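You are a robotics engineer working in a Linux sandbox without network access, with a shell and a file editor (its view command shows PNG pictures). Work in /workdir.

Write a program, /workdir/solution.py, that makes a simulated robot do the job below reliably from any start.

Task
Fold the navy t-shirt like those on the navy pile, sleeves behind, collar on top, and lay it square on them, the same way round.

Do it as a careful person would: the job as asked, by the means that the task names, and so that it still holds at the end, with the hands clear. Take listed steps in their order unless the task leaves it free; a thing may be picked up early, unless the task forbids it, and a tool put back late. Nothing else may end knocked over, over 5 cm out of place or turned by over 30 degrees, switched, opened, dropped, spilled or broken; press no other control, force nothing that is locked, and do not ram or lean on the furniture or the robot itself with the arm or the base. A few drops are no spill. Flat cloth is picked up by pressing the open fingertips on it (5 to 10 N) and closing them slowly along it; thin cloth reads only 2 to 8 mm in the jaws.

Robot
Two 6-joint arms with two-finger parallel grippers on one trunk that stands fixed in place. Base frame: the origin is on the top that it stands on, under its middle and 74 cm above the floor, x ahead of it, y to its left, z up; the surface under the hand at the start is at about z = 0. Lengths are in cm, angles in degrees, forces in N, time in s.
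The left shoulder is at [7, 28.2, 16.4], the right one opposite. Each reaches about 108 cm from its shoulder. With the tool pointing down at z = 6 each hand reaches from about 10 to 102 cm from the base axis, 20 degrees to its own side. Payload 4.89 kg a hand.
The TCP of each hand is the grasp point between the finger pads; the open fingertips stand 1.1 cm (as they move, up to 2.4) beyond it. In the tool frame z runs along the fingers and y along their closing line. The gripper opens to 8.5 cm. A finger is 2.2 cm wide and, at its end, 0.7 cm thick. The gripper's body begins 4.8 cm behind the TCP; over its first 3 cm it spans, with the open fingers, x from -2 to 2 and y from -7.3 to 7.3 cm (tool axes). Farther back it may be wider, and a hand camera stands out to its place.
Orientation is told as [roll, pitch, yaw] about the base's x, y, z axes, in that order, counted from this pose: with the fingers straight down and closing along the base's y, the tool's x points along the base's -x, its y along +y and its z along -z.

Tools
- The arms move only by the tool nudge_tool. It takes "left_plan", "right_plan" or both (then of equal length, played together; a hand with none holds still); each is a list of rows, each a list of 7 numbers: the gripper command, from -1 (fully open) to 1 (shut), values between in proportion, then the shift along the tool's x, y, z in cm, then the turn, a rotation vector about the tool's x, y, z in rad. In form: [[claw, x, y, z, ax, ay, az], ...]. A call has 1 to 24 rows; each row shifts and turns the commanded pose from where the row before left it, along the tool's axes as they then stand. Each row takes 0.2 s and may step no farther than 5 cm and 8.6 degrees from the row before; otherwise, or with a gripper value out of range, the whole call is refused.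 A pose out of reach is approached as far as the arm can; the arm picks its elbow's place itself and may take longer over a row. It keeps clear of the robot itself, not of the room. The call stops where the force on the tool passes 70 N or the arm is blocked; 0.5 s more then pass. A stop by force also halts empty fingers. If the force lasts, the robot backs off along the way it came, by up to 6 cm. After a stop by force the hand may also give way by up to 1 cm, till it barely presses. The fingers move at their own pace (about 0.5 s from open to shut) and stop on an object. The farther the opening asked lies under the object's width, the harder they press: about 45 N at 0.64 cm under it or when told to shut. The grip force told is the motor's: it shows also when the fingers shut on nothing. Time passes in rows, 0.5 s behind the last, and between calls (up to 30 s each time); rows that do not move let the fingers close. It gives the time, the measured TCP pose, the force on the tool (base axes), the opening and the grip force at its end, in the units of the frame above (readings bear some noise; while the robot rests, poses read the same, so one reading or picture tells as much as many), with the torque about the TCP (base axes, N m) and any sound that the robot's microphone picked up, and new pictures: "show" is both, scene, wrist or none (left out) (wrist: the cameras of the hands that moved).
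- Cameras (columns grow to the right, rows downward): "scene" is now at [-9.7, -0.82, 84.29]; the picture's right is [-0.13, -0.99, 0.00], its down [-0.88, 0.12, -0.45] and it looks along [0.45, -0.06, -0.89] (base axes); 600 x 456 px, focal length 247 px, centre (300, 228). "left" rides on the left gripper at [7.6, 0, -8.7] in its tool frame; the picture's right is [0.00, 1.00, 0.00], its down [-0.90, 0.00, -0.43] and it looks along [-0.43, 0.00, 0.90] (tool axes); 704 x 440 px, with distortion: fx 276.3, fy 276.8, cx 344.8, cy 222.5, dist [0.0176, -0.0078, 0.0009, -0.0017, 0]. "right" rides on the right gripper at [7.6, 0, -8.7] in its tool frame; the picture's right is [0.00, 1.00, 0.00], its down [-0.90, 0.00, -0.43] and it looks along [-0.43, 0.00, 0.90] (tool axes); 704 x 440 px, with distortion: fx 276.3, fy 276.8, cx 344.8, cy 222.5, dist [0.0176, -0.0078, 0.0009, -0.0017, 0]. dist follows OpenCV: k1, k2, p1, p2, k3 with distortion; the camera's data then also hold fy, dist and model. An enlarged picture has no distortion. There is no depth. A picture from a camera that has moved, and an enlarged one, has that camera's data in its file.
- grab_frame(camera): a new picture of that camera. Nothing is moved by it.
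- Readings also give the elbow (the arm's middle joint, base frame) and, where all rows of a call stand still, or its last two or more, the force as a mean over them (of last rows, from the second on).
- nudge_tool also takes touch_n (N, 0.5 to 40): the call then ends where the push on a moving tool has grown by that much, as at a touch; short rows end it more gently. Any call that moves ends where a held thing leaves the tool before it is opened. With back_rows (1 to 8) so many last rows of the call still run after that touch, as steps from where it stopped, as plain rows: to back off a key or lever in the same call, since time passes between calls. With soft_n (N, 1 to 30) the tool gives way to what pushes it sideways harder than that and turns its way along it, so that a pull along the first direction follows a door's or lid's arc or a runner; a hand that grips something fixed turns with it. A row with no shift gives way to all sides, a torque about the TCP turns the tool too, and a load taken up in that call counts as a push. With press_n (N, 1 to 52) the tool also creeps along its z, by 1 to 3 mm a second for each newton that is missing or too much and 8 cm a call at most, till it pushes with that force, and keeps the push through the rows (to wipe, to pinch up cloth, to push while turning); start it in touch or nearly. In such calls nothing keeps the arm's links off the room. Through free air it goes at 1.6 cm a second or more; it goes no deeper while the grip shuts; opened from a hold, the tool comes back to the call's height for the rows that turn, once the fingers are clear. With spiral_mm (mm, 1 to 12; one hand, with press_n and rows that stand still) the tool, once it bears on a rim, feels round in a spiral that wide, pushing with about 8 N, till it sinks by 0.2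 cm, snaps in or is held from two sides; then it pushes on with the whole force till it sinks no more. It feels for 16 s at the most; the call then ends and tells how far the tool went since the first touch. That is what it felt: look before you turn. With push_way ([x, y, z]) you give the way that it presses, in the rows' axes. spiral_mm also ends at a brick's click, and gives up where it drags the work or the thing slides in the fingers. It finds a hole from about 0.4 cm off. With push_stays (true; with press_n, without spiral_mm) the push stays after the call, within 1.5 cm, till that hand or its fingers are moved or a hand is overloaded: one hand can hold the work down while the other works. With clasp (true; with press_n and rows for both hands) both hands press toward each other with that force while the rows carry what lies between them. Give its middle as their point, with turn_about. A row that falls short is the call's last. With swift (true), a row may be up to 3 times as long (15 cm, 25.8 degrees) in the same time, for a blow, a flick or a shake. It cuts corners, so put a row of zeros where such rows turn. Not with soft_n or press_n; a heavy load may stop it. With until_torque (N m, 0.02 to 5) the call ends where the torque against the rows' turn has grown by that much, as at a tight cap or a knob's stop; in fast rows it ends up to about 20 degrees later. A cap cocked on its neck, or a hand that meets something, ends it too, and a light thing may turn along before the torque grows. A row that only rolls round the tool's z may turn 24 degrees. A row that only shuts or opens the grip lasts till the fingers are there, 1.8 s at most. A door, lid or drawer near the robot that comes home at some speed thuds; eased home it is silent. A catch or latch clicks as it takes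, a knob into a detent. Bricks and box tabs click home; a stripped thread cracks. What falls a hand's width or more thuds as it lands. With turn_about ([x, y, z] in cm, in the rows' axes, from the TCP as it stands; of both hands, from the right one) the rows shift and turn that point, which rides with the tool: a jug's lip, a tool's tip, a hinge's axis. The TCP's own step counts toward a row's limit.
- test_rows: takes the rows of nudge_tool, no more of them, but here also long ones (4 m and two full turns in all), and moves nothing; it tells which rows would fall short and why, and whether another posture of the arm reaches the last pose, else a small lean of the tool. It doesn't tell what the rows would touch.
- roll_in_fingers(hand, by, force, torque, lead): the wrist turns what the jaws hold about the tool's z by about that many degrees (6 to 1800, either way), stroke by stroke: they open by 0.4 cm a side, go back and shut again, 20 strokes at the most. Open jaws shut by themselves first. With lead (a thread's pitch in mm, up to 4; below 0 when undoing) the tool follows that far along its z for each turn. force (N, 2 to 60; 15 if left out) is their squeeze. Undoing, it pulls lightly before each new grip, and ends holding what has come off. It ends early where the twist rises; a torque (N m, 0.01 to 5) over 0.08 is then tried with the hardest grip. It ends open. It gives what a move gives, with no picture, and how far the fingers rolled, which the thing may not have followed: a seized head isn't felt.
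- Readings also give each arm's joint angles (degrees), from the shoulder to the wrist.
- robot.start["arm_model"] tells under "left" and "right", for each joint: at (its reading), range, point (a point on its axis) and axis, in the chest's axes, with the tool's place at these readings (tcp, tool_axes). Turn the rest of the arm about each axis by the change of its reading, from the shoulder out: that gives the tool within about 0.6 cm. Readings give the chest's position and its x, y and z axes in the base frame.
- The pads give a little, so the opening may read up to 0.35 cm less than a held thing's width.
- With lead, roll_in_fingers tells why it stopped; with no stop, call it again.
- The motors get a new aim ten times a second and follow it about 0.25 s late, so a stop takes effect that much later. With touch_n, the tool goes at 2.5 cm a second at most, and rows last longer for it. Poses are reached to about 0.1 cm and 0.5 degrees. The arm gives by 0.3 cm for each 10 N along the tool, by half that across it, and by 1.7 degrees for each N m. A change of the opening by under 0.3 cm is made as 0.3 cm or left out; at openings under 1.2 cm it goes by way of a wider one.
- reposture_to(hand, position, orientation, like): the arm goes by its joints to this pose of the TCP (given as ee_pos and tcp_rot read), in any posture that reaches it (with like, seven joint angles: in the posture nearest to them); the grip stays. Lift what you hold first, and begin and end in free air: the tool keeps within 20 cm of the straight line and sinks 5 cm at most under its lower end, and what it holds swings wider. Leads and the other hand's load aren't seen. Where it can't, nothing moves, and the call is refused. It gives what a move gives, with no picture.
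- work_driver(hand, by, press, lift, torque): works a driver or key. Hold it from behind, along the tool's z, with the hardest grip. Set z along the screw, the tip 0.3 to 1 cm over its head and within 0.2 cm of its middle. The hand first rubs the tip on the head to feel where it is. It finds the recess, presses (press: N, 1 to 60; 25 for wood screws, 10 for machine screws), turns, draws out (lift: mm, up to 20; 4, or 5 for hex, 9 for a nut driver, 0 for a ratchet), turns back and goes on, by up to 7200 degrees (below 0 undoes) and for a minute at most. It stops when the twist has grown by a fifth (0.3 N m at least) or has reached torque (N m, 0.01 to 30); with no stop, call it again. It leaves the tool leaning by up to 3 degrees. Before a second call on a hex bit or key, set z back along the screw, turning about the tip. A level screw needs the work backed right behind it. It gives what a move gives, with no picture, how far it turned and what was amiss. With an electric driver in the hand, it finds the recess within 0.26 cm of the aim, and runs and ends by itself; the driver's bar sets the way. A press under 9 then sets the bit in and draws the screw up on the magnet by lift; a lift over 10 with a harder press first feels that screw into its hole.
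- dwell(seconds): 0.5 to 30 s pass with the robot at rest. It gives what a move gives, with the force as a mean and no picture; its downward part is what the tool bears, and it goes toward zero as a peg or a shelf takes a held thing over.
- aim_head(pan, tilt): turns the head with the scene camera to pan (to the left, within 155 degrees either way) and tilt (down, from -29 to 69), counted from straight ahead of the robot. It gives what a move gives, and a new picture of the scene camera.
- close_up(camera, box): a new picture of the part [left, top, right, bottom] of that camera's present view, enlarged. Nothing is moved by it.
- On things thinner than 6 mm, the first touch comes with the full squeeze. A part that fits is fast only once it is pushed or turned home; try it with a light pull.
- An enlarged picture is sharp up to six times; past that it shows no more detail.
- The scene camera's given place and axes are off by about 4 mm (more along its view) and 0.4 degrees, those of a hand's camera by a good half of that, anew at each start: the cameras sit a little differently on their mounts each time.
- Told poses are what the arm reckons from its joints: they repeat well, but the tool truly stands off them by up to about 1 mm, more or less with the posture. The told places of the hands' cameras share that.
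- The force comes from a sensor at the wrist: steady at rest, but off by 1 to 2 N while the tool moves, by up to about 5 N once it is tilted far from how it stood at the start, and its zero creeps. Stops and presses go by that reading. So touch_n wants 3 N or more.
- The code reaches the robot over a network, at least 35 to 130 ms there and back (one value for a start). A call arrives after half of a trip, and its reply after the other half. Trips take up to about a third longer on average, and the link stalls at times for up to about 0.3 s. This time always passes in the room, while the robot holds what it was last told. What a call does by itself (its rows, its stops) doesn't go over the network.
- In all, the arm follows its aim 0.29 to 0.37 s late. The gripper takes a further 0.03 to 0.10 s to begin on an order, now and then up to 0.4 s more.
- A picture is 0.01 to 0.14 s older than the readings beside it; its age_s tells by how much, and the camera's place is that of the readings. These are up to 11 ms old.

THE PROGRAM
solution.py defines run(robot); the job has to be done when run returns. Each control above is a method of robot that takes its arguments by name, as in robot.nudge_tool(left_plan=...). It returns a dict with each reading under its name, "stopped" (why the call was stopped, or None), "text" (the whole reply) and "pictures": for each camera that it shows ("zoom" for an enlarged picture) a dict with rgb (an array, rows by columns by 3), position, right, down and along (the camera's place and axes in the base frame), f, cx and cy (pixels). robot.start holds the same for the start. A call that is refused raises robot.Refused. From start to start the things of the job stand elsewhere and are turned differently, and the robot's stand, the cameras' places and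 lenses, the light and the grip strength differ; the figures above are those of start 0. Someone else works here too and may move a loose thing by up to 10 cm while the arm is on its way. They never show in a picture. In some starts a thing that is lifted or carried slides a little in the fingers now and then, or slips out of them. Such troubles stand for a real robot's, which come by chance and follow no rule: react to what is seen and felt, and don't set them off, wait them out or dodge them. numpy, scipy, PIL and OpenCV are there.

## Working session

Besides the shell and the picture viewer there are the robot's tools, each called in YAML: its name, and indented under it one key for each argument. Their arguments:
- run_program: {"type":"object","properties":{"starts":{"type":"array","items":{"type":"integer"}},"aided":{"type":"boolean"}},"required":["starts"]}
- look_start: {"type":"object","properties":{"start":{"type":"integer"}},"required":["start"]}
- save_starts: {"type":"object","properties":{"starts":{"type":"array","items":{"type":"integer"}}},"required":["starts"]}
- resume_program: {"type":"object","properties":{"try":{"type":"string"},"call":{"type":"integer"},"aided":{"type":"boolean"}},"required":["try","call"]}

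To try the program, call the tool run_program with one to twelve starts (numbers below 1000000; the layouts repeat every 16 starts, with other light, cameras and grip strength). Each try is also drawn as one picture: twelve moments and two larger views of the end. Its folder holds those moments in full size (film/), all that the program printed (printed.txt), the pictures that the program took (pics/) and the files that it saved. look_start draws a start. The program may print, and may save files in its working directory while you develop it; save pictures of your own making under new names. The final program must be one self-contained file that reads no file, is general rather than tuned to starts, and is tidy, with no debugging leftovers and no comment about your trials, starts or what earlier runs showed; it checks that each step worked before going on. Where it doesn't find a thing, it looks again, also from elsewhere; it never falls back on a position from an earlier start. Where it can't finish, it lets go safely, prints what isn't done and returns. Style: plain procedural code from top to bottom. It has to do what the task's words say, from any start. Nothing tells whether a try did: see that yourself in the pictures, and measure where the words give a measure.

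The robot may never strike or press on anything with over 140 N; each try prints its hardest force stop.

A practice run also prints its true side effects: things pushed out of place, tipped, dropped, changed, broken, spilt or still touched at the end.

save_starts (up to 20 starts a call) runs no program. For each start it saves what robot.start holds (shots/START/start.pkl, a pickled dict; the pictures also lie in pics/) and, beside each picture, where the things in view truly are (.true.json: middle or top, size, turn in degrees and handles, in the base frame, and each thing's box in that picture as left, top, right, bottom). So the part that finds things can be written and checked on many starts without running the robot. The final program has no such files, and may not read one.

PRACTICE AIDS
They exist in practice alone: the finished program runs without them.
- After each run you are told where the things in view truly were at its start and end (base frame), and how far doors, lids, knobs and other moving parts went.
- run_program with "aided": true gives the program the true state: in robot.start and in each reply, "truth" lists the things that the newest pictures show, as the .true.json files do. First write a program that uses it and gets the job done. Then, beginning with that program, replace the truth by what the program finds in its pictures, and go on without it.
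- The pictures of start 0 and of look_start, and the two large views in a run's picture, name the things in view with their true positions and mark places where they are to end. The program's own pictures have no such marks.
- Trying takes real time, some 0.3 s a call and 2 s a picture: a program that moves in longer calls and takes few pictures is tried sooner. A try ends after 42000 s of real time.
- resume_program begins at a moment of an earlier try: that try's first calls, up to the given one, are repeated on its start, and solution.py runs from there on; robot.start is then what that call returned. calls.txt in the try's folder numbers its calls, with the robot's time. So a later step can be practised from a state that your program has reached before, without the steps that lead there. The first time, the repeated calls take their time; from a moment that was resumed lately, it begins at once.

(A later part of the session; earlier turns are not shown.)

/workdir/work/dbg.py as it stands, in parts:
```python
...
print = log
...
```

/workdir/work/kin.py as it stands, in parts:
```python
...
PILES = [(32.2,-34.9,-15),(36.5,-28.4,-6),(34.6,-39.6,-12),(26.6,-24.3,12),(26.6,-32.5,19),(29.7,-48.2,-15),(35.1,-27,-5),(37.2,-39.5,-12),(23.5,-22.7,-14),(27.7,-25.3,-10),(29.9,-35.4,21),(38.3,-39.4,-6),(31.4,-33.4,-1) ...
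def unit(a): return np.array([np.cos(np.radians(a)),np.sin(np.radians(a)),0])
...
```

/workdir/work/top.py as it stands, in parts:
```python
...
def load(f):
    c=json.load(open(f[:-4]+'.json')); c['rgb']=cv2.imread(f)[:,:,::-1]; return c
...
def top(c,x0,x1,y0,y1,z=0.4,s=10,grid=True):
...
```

```bash
cd /workdir && cat work/dbg.py work/var.py work/sigs.py work/dry.py; ls runs | tail -30; cat work/pk.py work/pe.py work/cat.py work/crop.py
```

```text
import builtins
SHOW = "wrist"
P = dict(p=3.3, dn=0.4, hs=1.0, F=9.6, inset=1.8, set=3.0, hp=3.0, hh=1.6, hb=5.0, a=1.0, b=6.0, v=2.2, rg=15, al=0, pf=8, te=0, eh=1.6, ew=2.2, eb=5.0, back=0.0, nudge=0)
def log(*a):
    with open("log.txt", "a") as f:
        builtins.print(*a, file=f)
print = log
def brief():
    r = state["reading"]
    return f"t={r['clock']} w={r['left_gripper_width']},{r['right_gripper_width']} z={r['left_ee_pos'][2]},{r['right_ee_pos'][2]} {r['stopped'] or ''}"
def truth(tag):
    for t in state["reading"].get("truth", []):
        if t["name"] == "navy t-shirt":
            log("TRUE", tag, {k: t[k] for k in ("centre", "corners", "own_corners", "neck", "top_z")})
def after(pile):
    if not P["nudge"]: return
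    frame = upright(pile["heading"] + 90)
    tip = pile["top"] + 5 * unit(pile["heading"])
    move({"right": [(tip + r * UP, frame, 8.5) for r in (10, 3.0)]})
    slide(["right"], 2 * unit(pile["heading"] + 135), 8.5, P["nudge"])
    move({"right": [pile_view(pile["top"] + 2 * UP)]}, show="wrist"); truth("nudged")
_run = run
def run(robot):
    try: no = startno(robot)
    except Exception: no = None
    P.update(VARIANTS.get(no, {})); log(no, VARIANTS.get(no, {}))
    _run(robot)
VARIANTS = {
 0: dict(set=2.0, a=-0.3, b=5.0, rg=0, al=0, pf=6, hh=2.0, nudge=3),
 1: dict(set=2.0, a=-0.3, b=5.0, rg=27, al=8, pf=10, hb=0.5, te=30),
 2: dict(set=2.0, a=-0.3, b=5.0, rg=15, al=10, pf=6, eh=2.2, nudge=6),
 3: dict(set=3.5, a=2.0, b=6.5, rg=0, al=0, pf=6, hh=2.0, eb=8, p=3.0),
 4: dict(set=3.5, a=2.0, b=6.5, rg=27, al=0, pf=8, hb=0.5, eh=2.2, eb=8),
 5: dict(set=3.5, a=2.0, b=6.5, rg=15, al=8, pf=8, hh=2.4, dn=0.2),
 6: dict(set=3.0, a=1.0, b=6.0, rg=15, al=0, pf=8, te=30, nudge=3, dn=0.6),
 8: dict(set=3.0, a=1.0, b=5.5, rg=27, al=8, pf=8, hh=2.0, te=30, eh=1.2),
 9: dict(set=3.5, a=-0.3, b=6.0, rg=15, al=8, pf=8, hb=0.5, eb=8, ew=3.5, p=3.6),
 11: dict(set=3.0, a=1.5, b=5.5, rg=15, al=0, pf=12, hh=2.0, eh=2.6, nudge=6),
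 12: dict(set=3.0, a=1.0, b=6.0, rg=0, al=8, pf=8, hh=2.4, ew=3.5, eh=2.0),
 14: dict(set=1.0, a=-0.5, b=4.0, rg=15, al=10, pf=8, hh=2.0, te=45, eh=1.2),
}
SIG = {(278.9, 56.63): 3, (237.3, 51.05): 39, (247.0, 54.08): 23, (260.8, 55.29): 8, (230.0, 66.79): 5, (254.7, 52.01): 26, (255.2, 52.18): 9, (237.0, 54.67): 2, (233.3, 66.02): 11, (243.1, 56.99): 13, (277.8, 63.41): 6, (236.7, 52.42): 14, (245.7, 64.75): 29, (243.5, 52.5): 7, (247.1, 67.51): 0, (233.1, 52.36): 10, (271.8, 55.16): 18, (287.0, 58.48): 15, (237.7, 50.61): 32, (261.1, 46.29): 12, (234.3, 64.92): 16, (274.9, 56.39): 4, (254.7, 60.05): 1, (293.7, 63.13): 34}
def startno(robot):
    f=robot.start['pictures']['scene']['f']; x=robot.start['left_ee_pos'][0]
    return SIG[min(SIG,key=lambda k:abs(k[0]-f)+abs(k[1]-x))]

SHOW = "none"
_at = at_tip
def at_tip(tip, frame): return _at(tip + 2.5 * UP, frame)
def pinch(grips, width, force): return True
def holding(): return True
def pull_out(line, heading, shift): state["shift"] = shift
def spin(middle, heading):
    roll("left", 180); frame = pose("left")[1]
    move({"left": [(middle + 7 * UP, frame, 8.5)]}); roll("left", -184, 1); state["stage"] += 0
_look = look
def look(spot, distance, heading, z, other):
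    line = _look(spot, distance, heading, z, other)
    if "flat" not in state: state["flat"] = line; state["stage"] = 0; return line
    if "shift" in state: state["flat"] = state["flat"] + state.pop("shift"); return state["flat"]
    state["stage"] += 1
    l = state["flat"].copy(); y0 = centroid(l)[1]; top = l[:, 0].max()
    l[:, 1] = np.clip(l[:, 1], y0 - (9.4 if state["stage"] > 1 else 99), y0 + 9.4)
    if state["stage"] > 2: l[:, 0] = np.maximum(l[:, 0], top - 23.5)
    return l
009_start2
009_start23
009_start26
009_start32
009_start34
009_start39
009_start7
010_start11
010_start12
010_start14
010_start2
010_start3
010_start4
010_start5
010_start8
011_start12
011_start14
011_start3
012_start0
012_start1
012_start11
012_start12
012_start14
012_start2
012_start3
012_start4
012_start5
012_start6
012_start8
012_start9
"pk.py run kind index box cols starts...: rectified views of the index-th picture of that camera"
import sys,glob; sys.path.insert(0,'work')
from top import *
run,cam,idx,box,cols=sys.argv[1:6]; x0,x1,y0,y1,z,s=map(float,box.split(',')); cols=int(cols); ims=[]
for n in sys.argv[6:]:
    fs=sorted(glob.glob(f'runs/{run}_start{n}/pics/*_{cam}.png'))
    for i in idx.split(','):
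        if not -len(fs)<=int(i)<len(fs): continue
        f=fs[int(i)]; im=top(load(f),x0,x1,y0,y1,z,s); cv2.putText(im,f'{n} '+f.split('/')[-1][:3],(25,im.shape[0]-8),0,.5,(0,255,0),2); ims.append(im)
ims+=[ims[0]*0]*(-len(ims)%cols)
cv2.imwrite('work/v.png',np.vstack([np.hstack(ims[i:i+cols]) for i in range(0,len(ims),cols)]))
"pe.py run cam idx cols starts: rectified about each layout's pile"
import sys,glob; sys.path.insert(0,'work')
from top import *
from kin import PILES,unit
run,cam,idx,cols=sys.argv[1:5]; cols=int(cols); ims=[]
for n in sys.argv[5:]:
    f=sorted(glob.glob(f'runs/{run}_start{n}/pics/*_{cam}.png'))[int(idx)]
    cx,cy,a=PILES[int(n)%16]; s=8; R=17
    im=top(load(f),cx-R,cx+R,cy-R,cy+R,7.5,s,False)
    P=[np.array([cx,cy,0])+u*11.45*unit(a)+v*9.45*unit(a+90) for u,v in ((1,1),(1,-1),(-1,-1),(-1,1))]
    cv2.polylines(im,[np.array([[(cy+R-p[1])*s,(cx+R-p[0])*s] for p in P],np.int32)],True,(0,255,255),1)
    cv2.putText(im,f'{n} '+f.split('/')[-1][:3],(5,im.shape[0]-8),0,.5,(0,255,0),2); ims.append(im)
ims+=[ims[0]*0]*(-len(ims)%cols)
cv2.imwrite('work/v.png',np.vstack([np.hstack(ims[i:i+cols]) for i in range(0,len(ims),cols)]))
import sys,cv2,numpy as np
out=sys.argv[1]; cols=int(sys.argv[2]); W=int(sys.argv[3]); fs=sys.argv[4:]
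ims=[]
for f in fs:
    im=cv2.imread(f); h,w=im.shape[:2]
    im=cv2.resize(im,(W,int(h*W/w)),interpolation=cv2.INTER_AREA if W<w else cv2.INTER_CUBIC)
    im=(255*(im/255.)**0.75).astype(np.uint8)
    cv2.putText(im,f.split('/')[-1][:-4],(5,18),0,0.6,(0,255,255),2); ims.append(im)
rows=[]
for i in range(0,len(ims),cols):
    r=ims[i:i+cols]; H=max(x.shape[0] for x in r)
    r=[np.pad(x,((0,H-x.shape[0]),(0,0),(0,0))) for x in r]+[np.zeros((H,W,3),np.uint8)]*(cols-len(r))
    rows.append(np.hstack(r))
cv2.imwrite(out,np.vstack(rows))
import sys,cv2,numpy as np
cols=int(sys.argv[1]); x0,y0,x1,y1=map(int,sys.argv[2].split(',')); sc=float(sys.argv[3]); ims=[]
for f in sys.argv[4:]:
    im=cv2.imread(f)
    if im is None: continue
    im=cv2.resize(im[y0:y1,x0:x1],None,fx=sc,fy=sc,interpolation=cv2.INTER_CUBIC if sc>1 else cv2.INTER_AREA)
    im=(255*(im/255.)**0.7).astype(np.uint8)
    cv2.putText(im,f.split('/')[1].replace('start','')+' '+f.split('/')[-1][:-4],(5,14),0,0.5,(0,255,255),1); ims.append(im)
ims+=[ims[0]*0]*(-len(ims)%cols)
cv2.imwrite('work/v.png',np.vstack([np.hstack(ims[i:i+cols]) for i in range(0,len(ims),cols)]))
```

```bash
cd /workdir && for n in 0 1 2 3 4 5 6 8 9 11 12 14; do echo "== $n"; grep -v "^   no\|^pile\|^side\|^shirt\|TRUE" runs/012_start$n/log.txt | cut -c1-150 | tail -n +6; done; ls runs/012_start12/pics | grep png | tr '\n' ' '
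```

```text
== 0
hem [47.9  2.4  0. ] 0.5 17.9 1.1 15.6 45.1
pinch t=39.4 w=0.32,0.37 z=2.78,2.81 
over t=43.2 w=0.37,0.37 z=4.33,4.28 
packet [48.2  1.5  0. ] 2.6 22.8 19.6
spin t=56.5 w=8.72,8.51 z=1.59,29.04 
   stopped: stopped in row 2 (left hand): the held thing left the tool; the commanded pose is now the measured one
packet [48.4  0.5  0. ] 2.2 22.2 19.2
end pose 0 0
pinch t=66.0 w=0.39,0.32 z=3.16,3.14 
hang t=68.9 w=0.39,0.32 z=28.85,28.97 
laid t=76.6 w=0.39,0.32 z=9.64,9.74 
slide t=86.6 w=8.51,8.51 z=25.69,8.38 
== 1
hem [47.7 14.9  0. ] -0.5 17.7 -2.8 17.0 44.5
pinch t=39.5 w=0.41,0.31 z=2.87,2.78 
over t=43.3 w=0.41,0.31 z=3.78,3.72 
packet [48.1 14.4  0. ] -1.0 22.9 19.3
spin t=55.6 w=8.7,8.53 z=1.59,28.54 
   stopped: stopped in row 2 (left hand): the held thing left the tool; the commanded pose is now the measured one
packet [48.5 13.5  0. ] -0.6 22.8 18.6
end pose 30 27
pinch t=64.0 w=0.71,0.31 z=3.14,3.1 
hang t=66.9 w=0.41,0.31 z=28.61,28.52 
laid t=74.7 w=0.44,0.37 z=9.03,8.9 
== 2
hem [47.7  1.3  0. ] -1.0 18.3 -6.4 16.2 44.7
pinch t=40.5 w=0.43,0.36 z=2.81,2.88 
over t=44.5 w=0.4,0.36 z=3.72,3.68 
packet [47.6  0.3  0. ] -5.0 23.2 19.7
spin t=58.0 w=8.71,8.52 z=1.62,29.12 
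   stopped: stopped in row 2 (left hand): the held thing left the tool; the commanded pose is now the measured one
packet [47.7 -1.   0. ] 0.9 23.0 18.8
end pose 0 15
pinch t=66.7 w=0.36,0.4 z=3.23,3.15 
hang t=69.7 w=0.24,0.36 z=29.86,29.77 
laid t=77.7 w=0.24,0.32 z=10.45,10.37 
slide t=87.8 w=8.52,8.52 z=25.71,7.82 
== 3
hem [47.9 12.9  0. ] 0.0 18.5 -1.7 17.9 45.6
pinch t=39.8 w=0.35,0.35 z=2.84,2.76 
over t=43.5 w=0.32,0.35 z=4.28,4.13 
packet [48.5 12.4  0. ] 4.2 23.8 20.1
spin t=56.6 w=8.75,8.53 z=1.66,29.28 
   stopped: stopped in row 2 (left hand): the held thing left the tool; the commanded pose is now the measured one
packet [48.6 11.8  0. ] -1.1 23.4 20.0
end pose 0 0
pinch t=65.0 w=0.68,0.76 z=3.2,3.14 
hang t=67.9 w=0.57,0.73 z=28.7,28.79 
laid t=76.5 w=0.51,0.73 z=10.05,9.96 
== 4
hem [47.7  7.3  0. ] 0.0 18.3 -1.5 17.6 44.6
pinch t=38.9 w=0.35,0.43 z=2.8,2.84 
over t=42.6 w=0.35,0.43 z=3.67,3.67 
packet [47.7  6.6  0. ] 0.0 24.6 19.3
spin t=54.8 w=8.8,8.53 z=1.6,29.23 
   stopped: stopped in row 2 (left hand): the held thing left the tool; the commanded pose is now the measured one
packet [47.5  5.9  0. ] 0.9 24.0 19.5
end pose 0 27
pinch t=63.3 w=0.51,0.68 z=3.18,3.09 
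hang t=66.2 w=0.49,0.65 z=28.87,28.83 
laid t=74.5 w=0.49,0.49 z=10.48,10.5 
== 5
hem [48.  -6.2  0. ] 5.4 17.9 7.7 15.2 44.9
pinch t=41.4 w=0.36,0.45 z=2.88,2.77 
over t=45.2 w=0.36,0.39 z=4.45,4.54 
packet [48.4 -6.5  0. ] 8.3 22.5 18.5
spin t=58.4 w=8.76,8.51 z=1.72,29.0 
   stopped: stopped in row 2 (left hand): the held thing left the tool; the commanded pose is now the measured one
packet [49.2 -6.7  0. ] -3.1 22.3 18.5
end pose 0 15
pinch t=66.8 w=0.56,0.67 z=3.17,3.21 
hang t=69.7 w=0.45,0.64 z=27.52,27.43 
laid t=77.6 w=0.39,0.64 z=9.92,9.96 
== 6
hem [47.9 12.8  0. ] -1.0 18.2 0.5 18.0 44.4
pinch t=39.1 w=0.4,0.48 z=2.89,2.8 
over t=42.8 w=0.4,0.48 z=3.96,3.8 
packet [49.4 12.   0. ] 6.0 23.3 19.4
spin t=55.5 w=8.72,8.52 z=1.7,28.88 
   stopped: stopped in row 2 (left hand): the held thing left the tool; the commanded pose is now the measured one
packet [50.4 10.7  0. ] -2.6 23.0 19.1
end pose 30 15
pinch t=63.8 w=0.75,0.64 z=3.36,3.24 
hang t=66.7 w=0.72,0.6 z=28.27,28.11 
laid t=74.1 w=0.72,0.64 z=9.13,9.25 
slide t=84.2 w=8.52,8.48 z=25.38,7.92 
== 8
hem [47.4 13.2  0. ] 0.0 17.5 2.7 17.3 44.4
pinch t=39.4 w=0.29,0.48 z=2.98,2.78 
over t=43.1 w=0.29,0.48 z=4.22,4.11 
packet [48.6 12.4  0. ] 4.1 22.1 19.4
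spin t=56.0 w=8.76,8.52 z=1.59,28.43 
   stopped: stopped in row 2 (left hand): the held thing left the tool; the commanded pose is now the measured one
packet [48.5 11.8  0. ] 0.0 21.9 18.9
end pose 30 27
pinch t=64.1 w=0.6,0.53 z=3.27,3.21 
hang t=67.0 w=0.55,0.43 z=27.47,27.28 
laid t=74.9 w=0.68,0.48 z=9.23,8.91 
== 9
hem [47.7 13.7  0. ] -2.1 18.6 -1.7 17.3 45.2
pinch t=37.3 w=0.4,0.4 z=2.86,2.87 
over t=40.9 w=0.4,0.4 z=3.84,3.73 
packet [48.6 13.6  0. ] 2.8 24.1 19.9
spin t=53.0 w=8.72,8.52 z=1.63,28.74 
   stopped: stopped in row 2 (left hand): the held thing left the tool; the commanded pose is now the measured one
packet [49.2 13.2  0. ] -2.0 23.8 19.9
end pose 0 15
pinch t=61.6 w=0.2,0.68 z=3.17,3.09 
hang t=64.5 w=0.16,0.68 z=29.12,28.98 
laid t=72.4 w=0.16,0.64 z=9.52,9.49 
== 11
== 12
over t=36.9 w=0.35,0.35 z=3.5,3.14 
hem [47.8  7.6  0. ] 0.0 18.4 -0.6 15.0 45.4
pinch t=48.0 w=0.29,0.32 z=2.79,2.93 
over t=51.8 w=0.29,0.29 z=4.54,4.59 
packet [46.8  6.9  0. ] -1.6 24.0 19.4
spin t=65.0 w=8.67,8.51 z=1.64,29.03 
   stopped: stopped in row 2 (left hand): the held thing left the tool; the commanded pose is now the measured one
packet [46.8  6.1  0. ] 1.2 23.5 19.0
end pose 0 0
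pinch t=74.4 w=0.64,0.4 z=3.07,3.09 
hang t=77.4 w=0.4,0.4 z=29.02,29.0 
laid t=85.3 w=0.4,0.4 z=9.92,9.95 
== 14
000_left.png 000_right.png 000_scene.png 001_left.png 001_right.png 002_right.png 007_left.png 007_right.png 012_left.png 012_right.png 014_left.png 014_right.png 017_left.png 017_right.png 021_left.png 021_right.png 022_left.png 022_right.png 025_left.png 025_right.png 029_left.png 029_right.png 031_left.png 031_right.png 034_left.png 034_right.png 041_left.png 041_right.png 043_left.png 043_right.png 045_left.png 045_right.png 046_left.png 046_right.png 048_left.png 048_right.png 049_left.png 049_right.png 052_left.png 052_right.png 052_scene.png 
```

```bash
cd /workdir && fs=""; for n in 0 1 2 3 4 5 6 8 9 12; do f=$(ls runs/012_start$n/pics/*_right.png | tail -1); if [ $n = 0 -o $n = 2 -o $n = 6 ]; then f=$(ls runs/012_start$n/pics/*_right.png | tail -2 | head -1); fi; fs="$fs $f"; done; python3 work/crop.py 5 140,20,560,420 0.72 $fs
```

```text
(no output)
```

View /workdir/work/v.png

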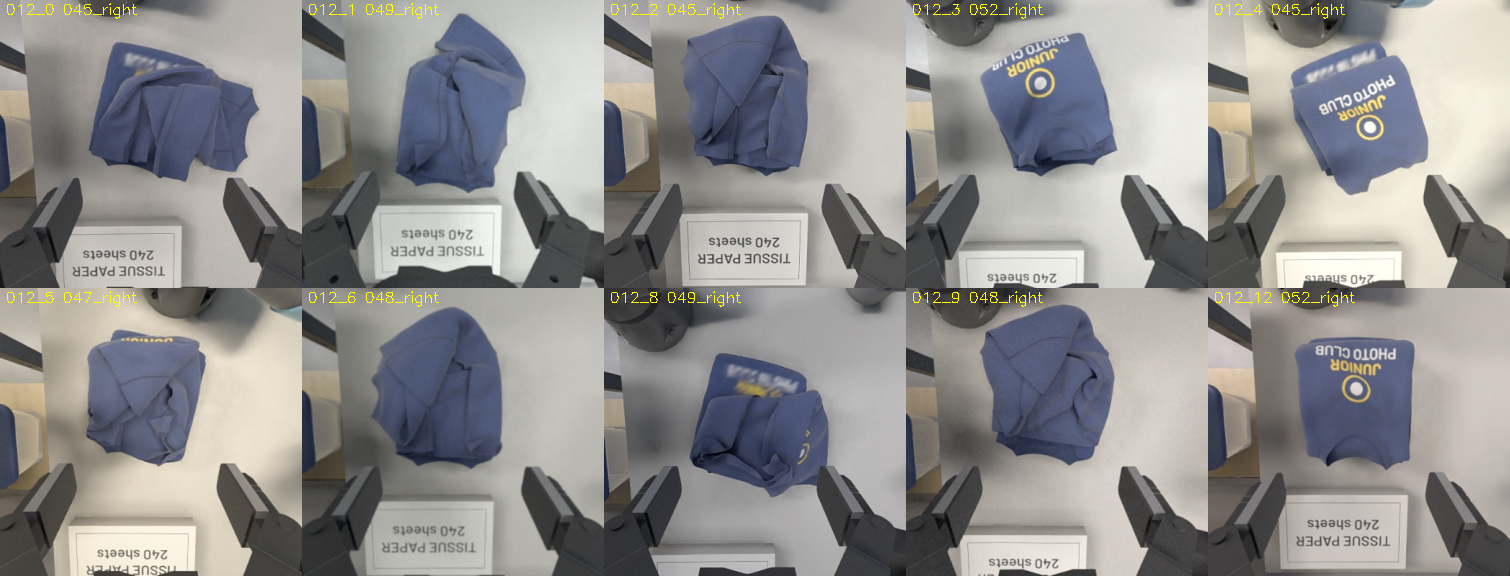

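```bash
cd /workdir && cat > work/seq.py <<'E'
"seq.py run tag cams box scale cols starts: pictures counted back from the 'hang' picture"
import sys,glob,subprocess
run,idx,cams,box,sc,cols=sys.argv[1:7]; fs=[]
for n in sys.argv[7:]:
    for i in idx.split(','):
        for cam in cams.split(','):
            L=sorted(glob.glob(f'runs/{run}_start{n}/pics/*_left.png'))
            fs.append(L[int(i)].replace('_left','_'+cam))
subprocess.run(['python3','work/crop.py',cols,box,sc]+fs)
E
ls runs/012_start5/pics | grep left.png | tr '\n' ' '; python3 work/seq.py 012 -6,-5,-4 left,right 170,120,530,440 0.72 6 5 6 9 12
```

```text
000_left.png 001_left.png 006_left.png 007_left.png 010_left.png 016_left.png 018_left.png 021_left.png 025_left.png 026_left.png 029_left.png 036_left.png 038_left.png 040_left.png 041_left.png 043_left.png 044_left.png 047_left.png 
```

View /workdir/work/v.png

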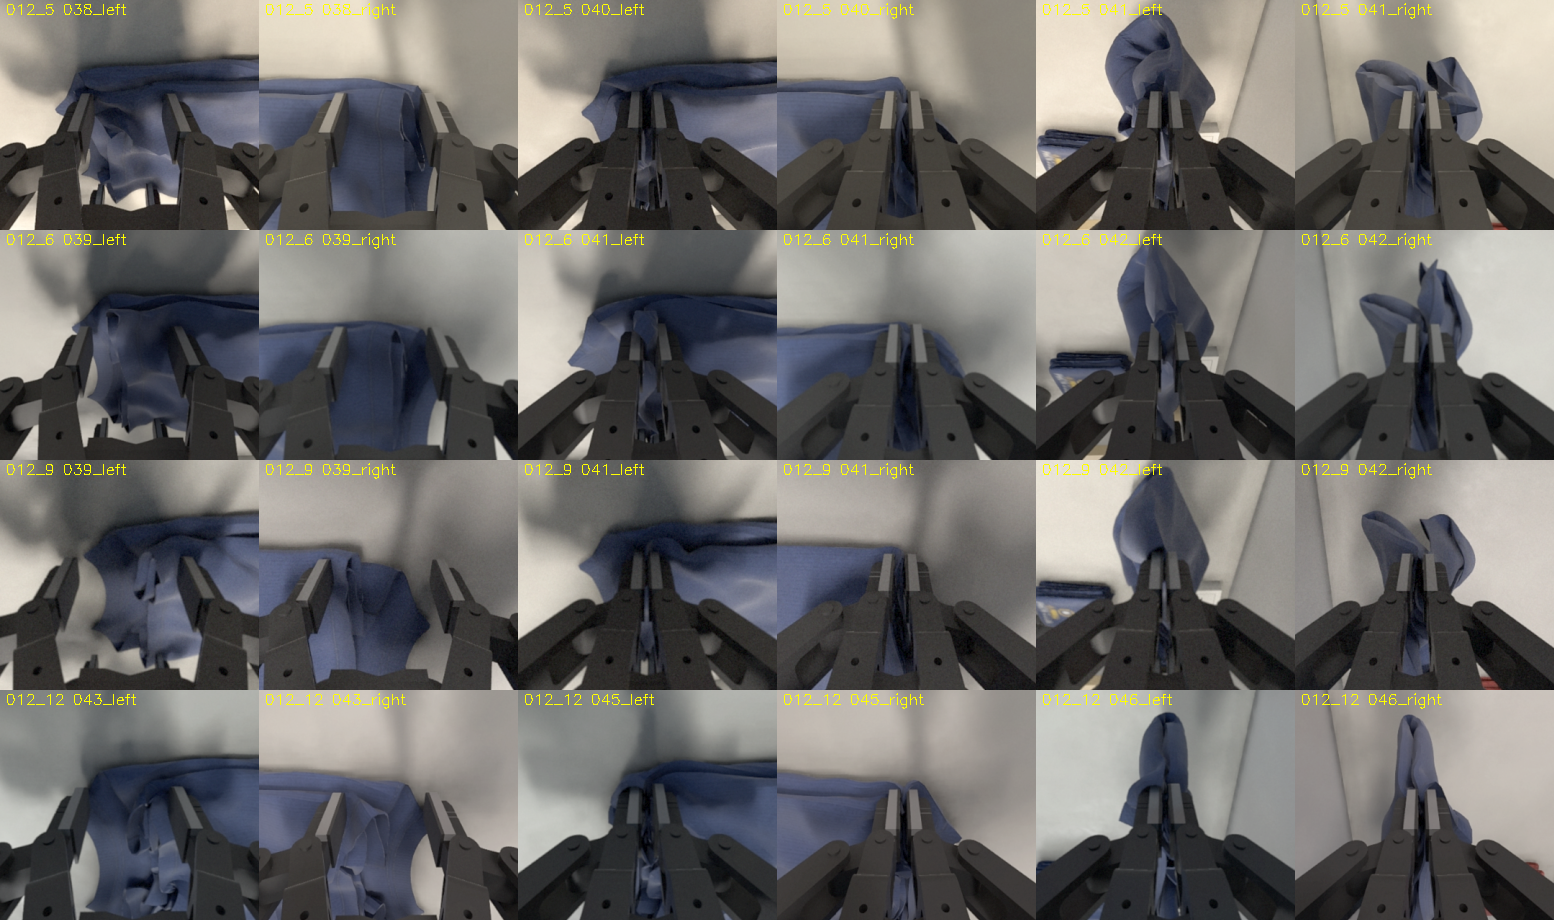

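```bash
cd /workdir && python3 work/seq.py 012 -7,-3,-2,-1 left,right 150,60,550,440 0.48 8 3 4 12 && cp work/v.png work/v1.png && python3 work/pe.py 012 right -1 3 3 4 12 && python3 - <<'E'
import cv2,numpy as np
a=cv2.imread('/workdir/work/v1.png');b=cv2.imread('/workdir/work/v.png');b=cv2.resize(b,None,fx=1.6,fy=1.6)
b=np.pad(b,((0,0),(0,a.shape[1]-b.shape[1]),(0,0)));cv2.imwrite('/workdir/work/v.png',np.vstack([a,b]))
E
grep -h "TRUE end" runs/012_start{3,4,12}/log.txt | cut -c1-330
```

```text
TRUE end {'centre': [24.5, -25.1, 7.9], 'corners': [[33.1, -12.9, 6.7], [14.2, -19.4, 6.9], [20.9, -36.1, 7.2], [36.1, -31.3, 7.4]], 'own_corners': [[31.7, -16.8, 8.7], [32.6, -25.4, 7.9], [21.9, -20.6, 9.7], [26.2, -28.0, 6.8]], 'neck': [33.2, -23.1, 7.5], 'top_z': 11.0}
TRUE end {'centre': [27.9, -31.0, 7.6], 'corners': [[35.2, -18.6, 3.4], [17.3, -25.6, 6.8], [22.7, -43.3, 7.3], [41.8, -33.9, 4.6]], 'own_corners': [[30.3, -26.8, 6.9], [33.8, -33.4, 6.9], [30.2, -24.0, 7.2], [34.1, -33.8, 7.2]], 'neck': [37.7, -26.8, 3.0], 'top_z': 10.8}
TRUE end {'centre': [30.8, -33.3, 7.7], 'corners': [[41.1, -24.3, 8.2], [22.0, -24.1, 7.3], [22.2, -42.9, 7.0], [40.5, -41.9, 7.2]], 'own_corners': [[41.6, -29.7, 7.7], [39.7, -35.8, 7.6], [31.3, -29.4, 7.8], [32.6, -38.7, 7.7]], 'neck': [40.9, -33.2, 7.0], 'top_z': 10.3}
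```

View /workdir/work/v.png

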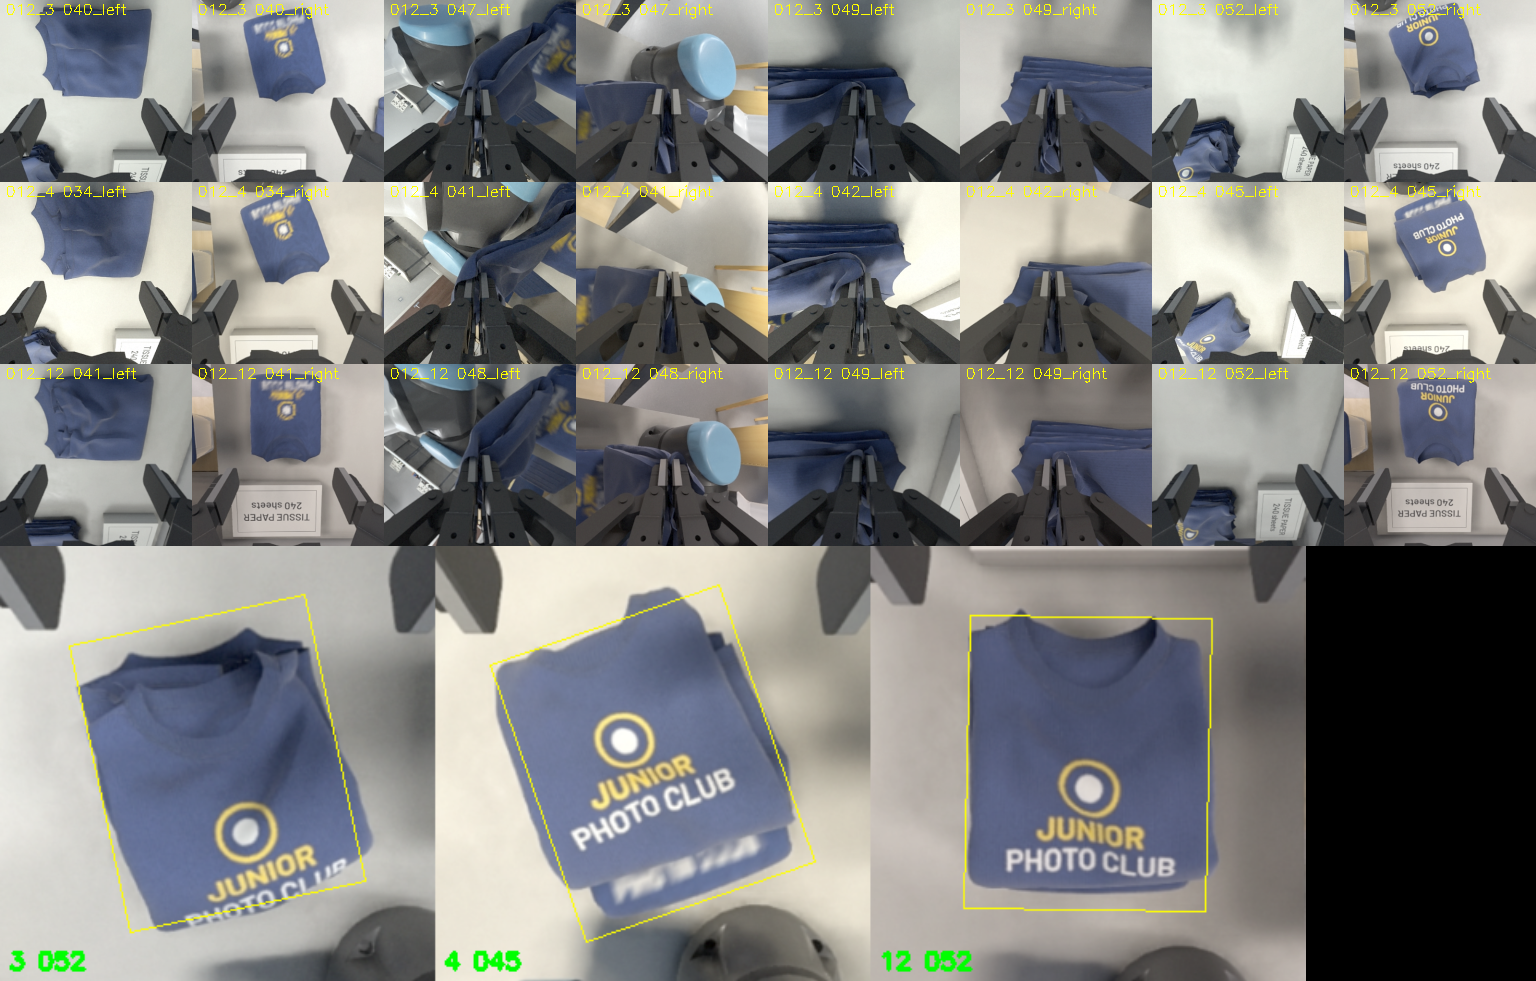

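```bash
cd /workdir && grep -h "TRUE end\|TRUE nudged" runs/012_start{0,2,6}/log.txt | cut -c1-140; cat > work/clear.py <<'E'
import sys; sys.path.insert(0,'work')
from kin import *
Y0={1:12,3:12,6:12,8:12,9:12,14:12,15:12,4:7,12:7,0:2,2:2,7:2,10:2,13:2,11:-3,5:-8}
for n,(cx,cy,a) in enumerate(PILES):
    x0=15; out=[]
    for u,v in ((1.3,-16.6),(33.4,-25.8),(26,-22)):
        d=np.array([x0+u-cx,Y0[n]+v-cy,0]); q=np.maximum([abs(d@unit(a))-11,abs(d@unit(a+90))-9.45],0); out.append(round(float(np.hypot(*q)),1))
    print(n,out,end='; ')
E
python3 work/clear.py; grep -h "^side\|^shirt" runs/012_start{0,3,8,9,11,14,5}/log.txt
```

```text
TRUE end {'centre': [33.2, -27.4, 5.4], 'corners': [[27.2, -13.9, 0.3], [26.7, -38.5, 7.5], [39.0, -44.6, 7.4], [44.1, -16.6, 1.0]], 'own_co
TRUE nudged {'centre': [33.1, -27.1, 5.3], 'corners': [[27.2, -13.9, 0.3], [26.3, -38.0, 7.5], [38.4, -44.5, 7.4], [44.0, -16.6, 1.0]], 'own
TRUE end {'centre': [30.2, -41.2, 8.1], 'corners': [[44.1, -31.2, 7.3], [21.6, -33.6, 7.7], [23.5, -49.8, 6.8], [42.0, -49.0, 7.6]], 'own_co
TRUE nudged {'centre': [30.2, -41.2, 8.1], 'corners': [[44.2, -31.2, 7.3], [21.6, -33.6, 7.7], [23.5, -49.8, 6.8], [42.1, -48.9, 7.7]], 'own
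TRUE end {'centre': [32.2, -29.8, 8.0], 'corners': [[24.1, -21.4, 7.5], [26.1, -38.8, 4.9], [43.7, -36.1, 7.2], [44.3, -18.7, 7.2]], 'own_co
TRUE nudged {'centre': [32.1, -29.8, 8.0], 'corners': [[24.1, -21.4, 7.5], [26.1, -38.8, 4.9], [43.8, -36.1, 7.3], [44.3, -18.7, 7.2]], 'own
0 [11.4, 5.7, 7.2]; 1 [16.8, 6.3, 9.3]; 2 [16.5, 8.9, 11.1]; 3 [12.0, 12.5, 6.3]; 4 [15.6, 14.1, 8.7]; 5 [12.7, 9.9, 11.1]; 6 [14.8, 5.0, 8.0]; 7 [18.0, 8.2, 10.4]; 8 [6.4, 12.2, 7.7]; 9 [9.7, 9.2, 7.9]; 10 [14.8, 10.4, 5.0]; 11 [15.2, 2.1, 5.2]; 12 [14.8, 7.9, 9.1]; 13 [16.3, 12.1, 12.7]; 14 [3.5, 10.8, 6.2]; 15 [12.0, 10.5, 6.8]; shirt [37.2  2.   0. ] 0.25 1549.2937539221027
side 1 [15.  18.4  0. ] [48.4 27.6  0. ] [ 6.8 16. ]
side -1 [ 14.9 -16.9   0. ] [ 48.1 -26.2   0. ] [ 6.8 16. ]
shirt [37.2 12.   0. ] 0.0 1583.2237294716706
side 1 [14.8 28.5  0. ] [48.5 37.9  0. ] [ 6.9 16.3]
side -1 [14.5 -6.4  0. ] [ 48.  -16.4   0. ] [ 6.9 16.3]
shirt [37.5 11.7  0. ] 0.0 1533.3862617321777
side 1 [15.5 27.9  0. ] [48.7 37.1  0. ] [ 6.6 15.8]
side -1 [15.8 -6.9  0. ] [ 48.6 -15.2   0. ] [ 6.6 15.8]
shirt [37.4 12.3  0. ] 0.5 1543.871245203472
side 1 [15.1 28.5  0. ] [48.7 37.9  0. ] [ 6.7 15.9]
side -1 [14.2 -4.8  0. ] [ 47.2 -15.5   0. ] [ 6.7 15.9]
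shirt [37.3 -3.   0. ] -0.5 1554.4124971542103
side 1 [15.1 13.5  0. ] [48.7 22.6  0. ] [ 6.8 16. ]
side -1 [ 15.6 -21.2   0. ] [ 48.7 -29.9   0. ] [ 6.8 16. ]
shirt [37.3 11.8  0. ] 0.25 1534.7137527775678
side 1 [15.2 28.1  0. ] [48.6 37.2  0. ] [ 6.7 15.7]
side -1 [15.3 -6.6  0. ] [ 48.2 -15.9   0. ] [ 6.7 15.7]
shirt [37.3 -7.7  0. ] -0.25 1535.8724865354118
side 1 [15.3  8.7  0. ] [48.7 17.7  0. ] [ 6.8 15.8]
side -1 [ 16.9 -25.8   0. ] [ 48.8 -32.6   0. ] [ 6.8 15.8]
```

```bash
cd /workdir && for n in 0 1 2 3 4 5 6 8 9 12; do echo $n $(grep -h "TRUE" runs/012_start$n/log.txt | sed "s/.*TRUE \([a-z]*\) .*'top_z': \(.*\)}/\1 \2/"); done; ls runs/012_start12 runs/012_start12/film; python3 work/crop.py 2 150,240,400,440 3 runs/012_start12/pics/052_left.png runs/012_start12/pics/041_left.png
```

```text
0 strip 2.3 packet 4.0 spun 3.5 end 10.2 nudged 10.3
1 strip 2.2 packet 3.3 spun 3.4 end 11.3
2 strip 2.4 packet 4.8 spun 3.9 end 11.5 nudged 11.5
3 strip 2.3 packet 4.0 spun 3.7 end 11.0
4 strip 2.3 packet 3.8 spun 3.7 end 10.8
5 strip 2.1 packet 4.0 spun 3.9 end 12.5
6 strip 2.7 packet 4.3 spun 4.3 end 11.5 nudged 11.5
8 strip 2.5 packet 3.5 spun 3.3 end 10.4
9 strip 2.7 packet 3.7 spun 3.3 end 11.6
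12 strip 2.9 packet 5.1 spun 4.4 end 10.3
runs/012_start12:
calls.txt
film
film.png
log.txt
pics
printed.txt
solution.py

runs/012_start12/film:
00_0s.png
01_8s.png
02_20s.png
03_25s.png
04_37s.png
05_42s.png
06_54s.png
07_60s.png
08_72s.png
09_77s.png
10_91s.png
11_91s.png
```

View /workdir/work/v.png

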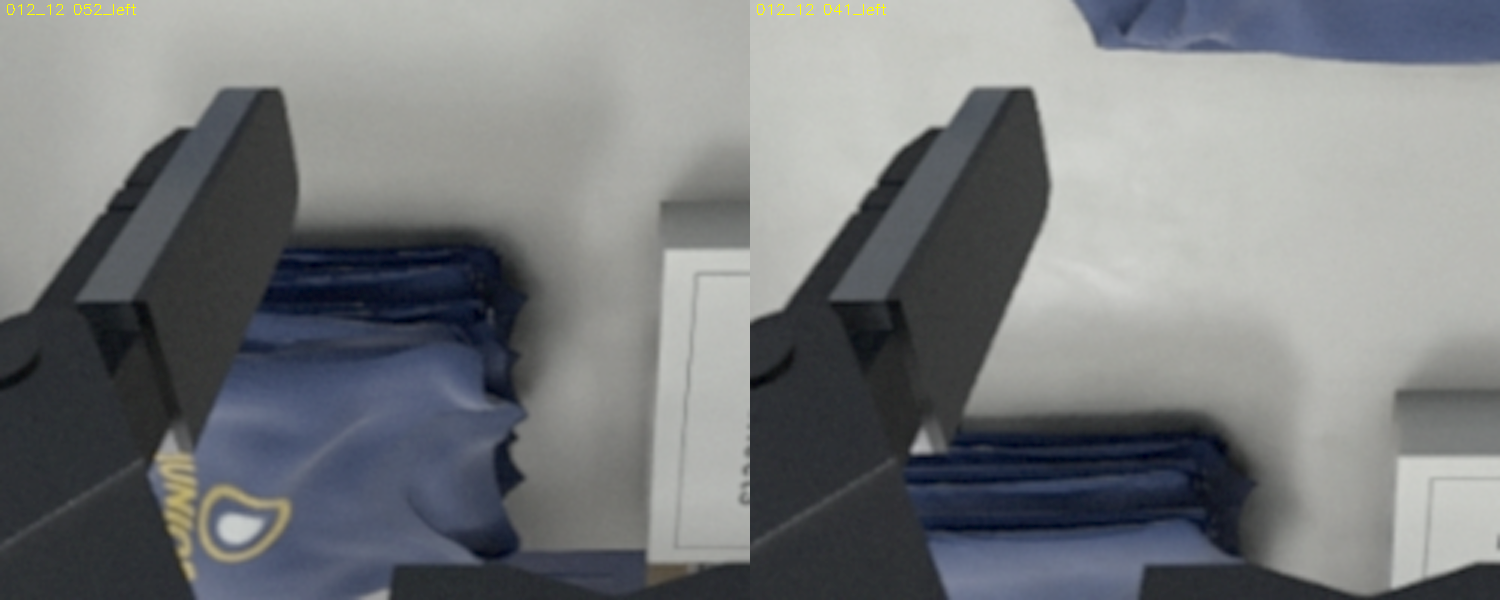

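```bash
cd /workdir && cat > work/ps.py <<'E'
"ps.py run idxs cols starts: left-camera pictures rectified about the shirt; idx counted from the end"
import sys,glob; sys.path.insert(0,'work')
from top import *
Y0={1:12,3:12,6:12,8:12,9:12,14:12,15:12,4:7,12:7,0:2,2:2,7:2,10:2,13:2,11:-3,5:-8}
run,idx,x0,x1,s,cols=sys.argv[1:7]; cols=int(cols); ims=[]
for i in idx.split(','):
  for n in sys.argv[7:]:
    fs=sorted(glob.glob(f'runs/{run}_start{n}/pics/*_left.png')); y=Y0[int(n)%16]-0.5
    if not -len(fs)<=int(i)<len(fs): continue
    f=fs[int(i)]; im=top(load(f),float(x0),float(x1),y-13,y+13,1,float(s),False)
    g=im.astype(np.float32); im=np.clip((g/np.percentile(g,45)*0.45)**1.3*330,0,255).astype(np.uint8) if 0 else (255*(g/255)**0.8).astype(np.uint8)
    cv2.putText(im,f'{n} '+f.split('/')[-1][:3],(5,im.shape[0]-8),0,.5,(0,255,0),2); ims.append(im)
ims+=[ims[0]*0]*(-len(ims)%cols)
cv2.imwrite('work/v.png',np.vstack([np.hstack(ims[i:i+cols]) for i in range(0,len(ims),cols)]))
E
python3 work/ps.py 012 -11 13 62 6 10 0 1 2 3 4 5 6 8 9 12; cp work/v.png work/v1.png; python3 work/ps.py 012 -8 33 63 12 5 0 1 2 3 4 5 6 8 9 12; python3 - <<'E'
import cv2,numpy as np
a=cv2.imread('/workdir/work/v1.png');b=cv2.imread('/workdir/work/v.png');cv2.imwrite('/workdir/work/v.png',np.vstack([a,b]))
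E
```

```text
(no output)
```

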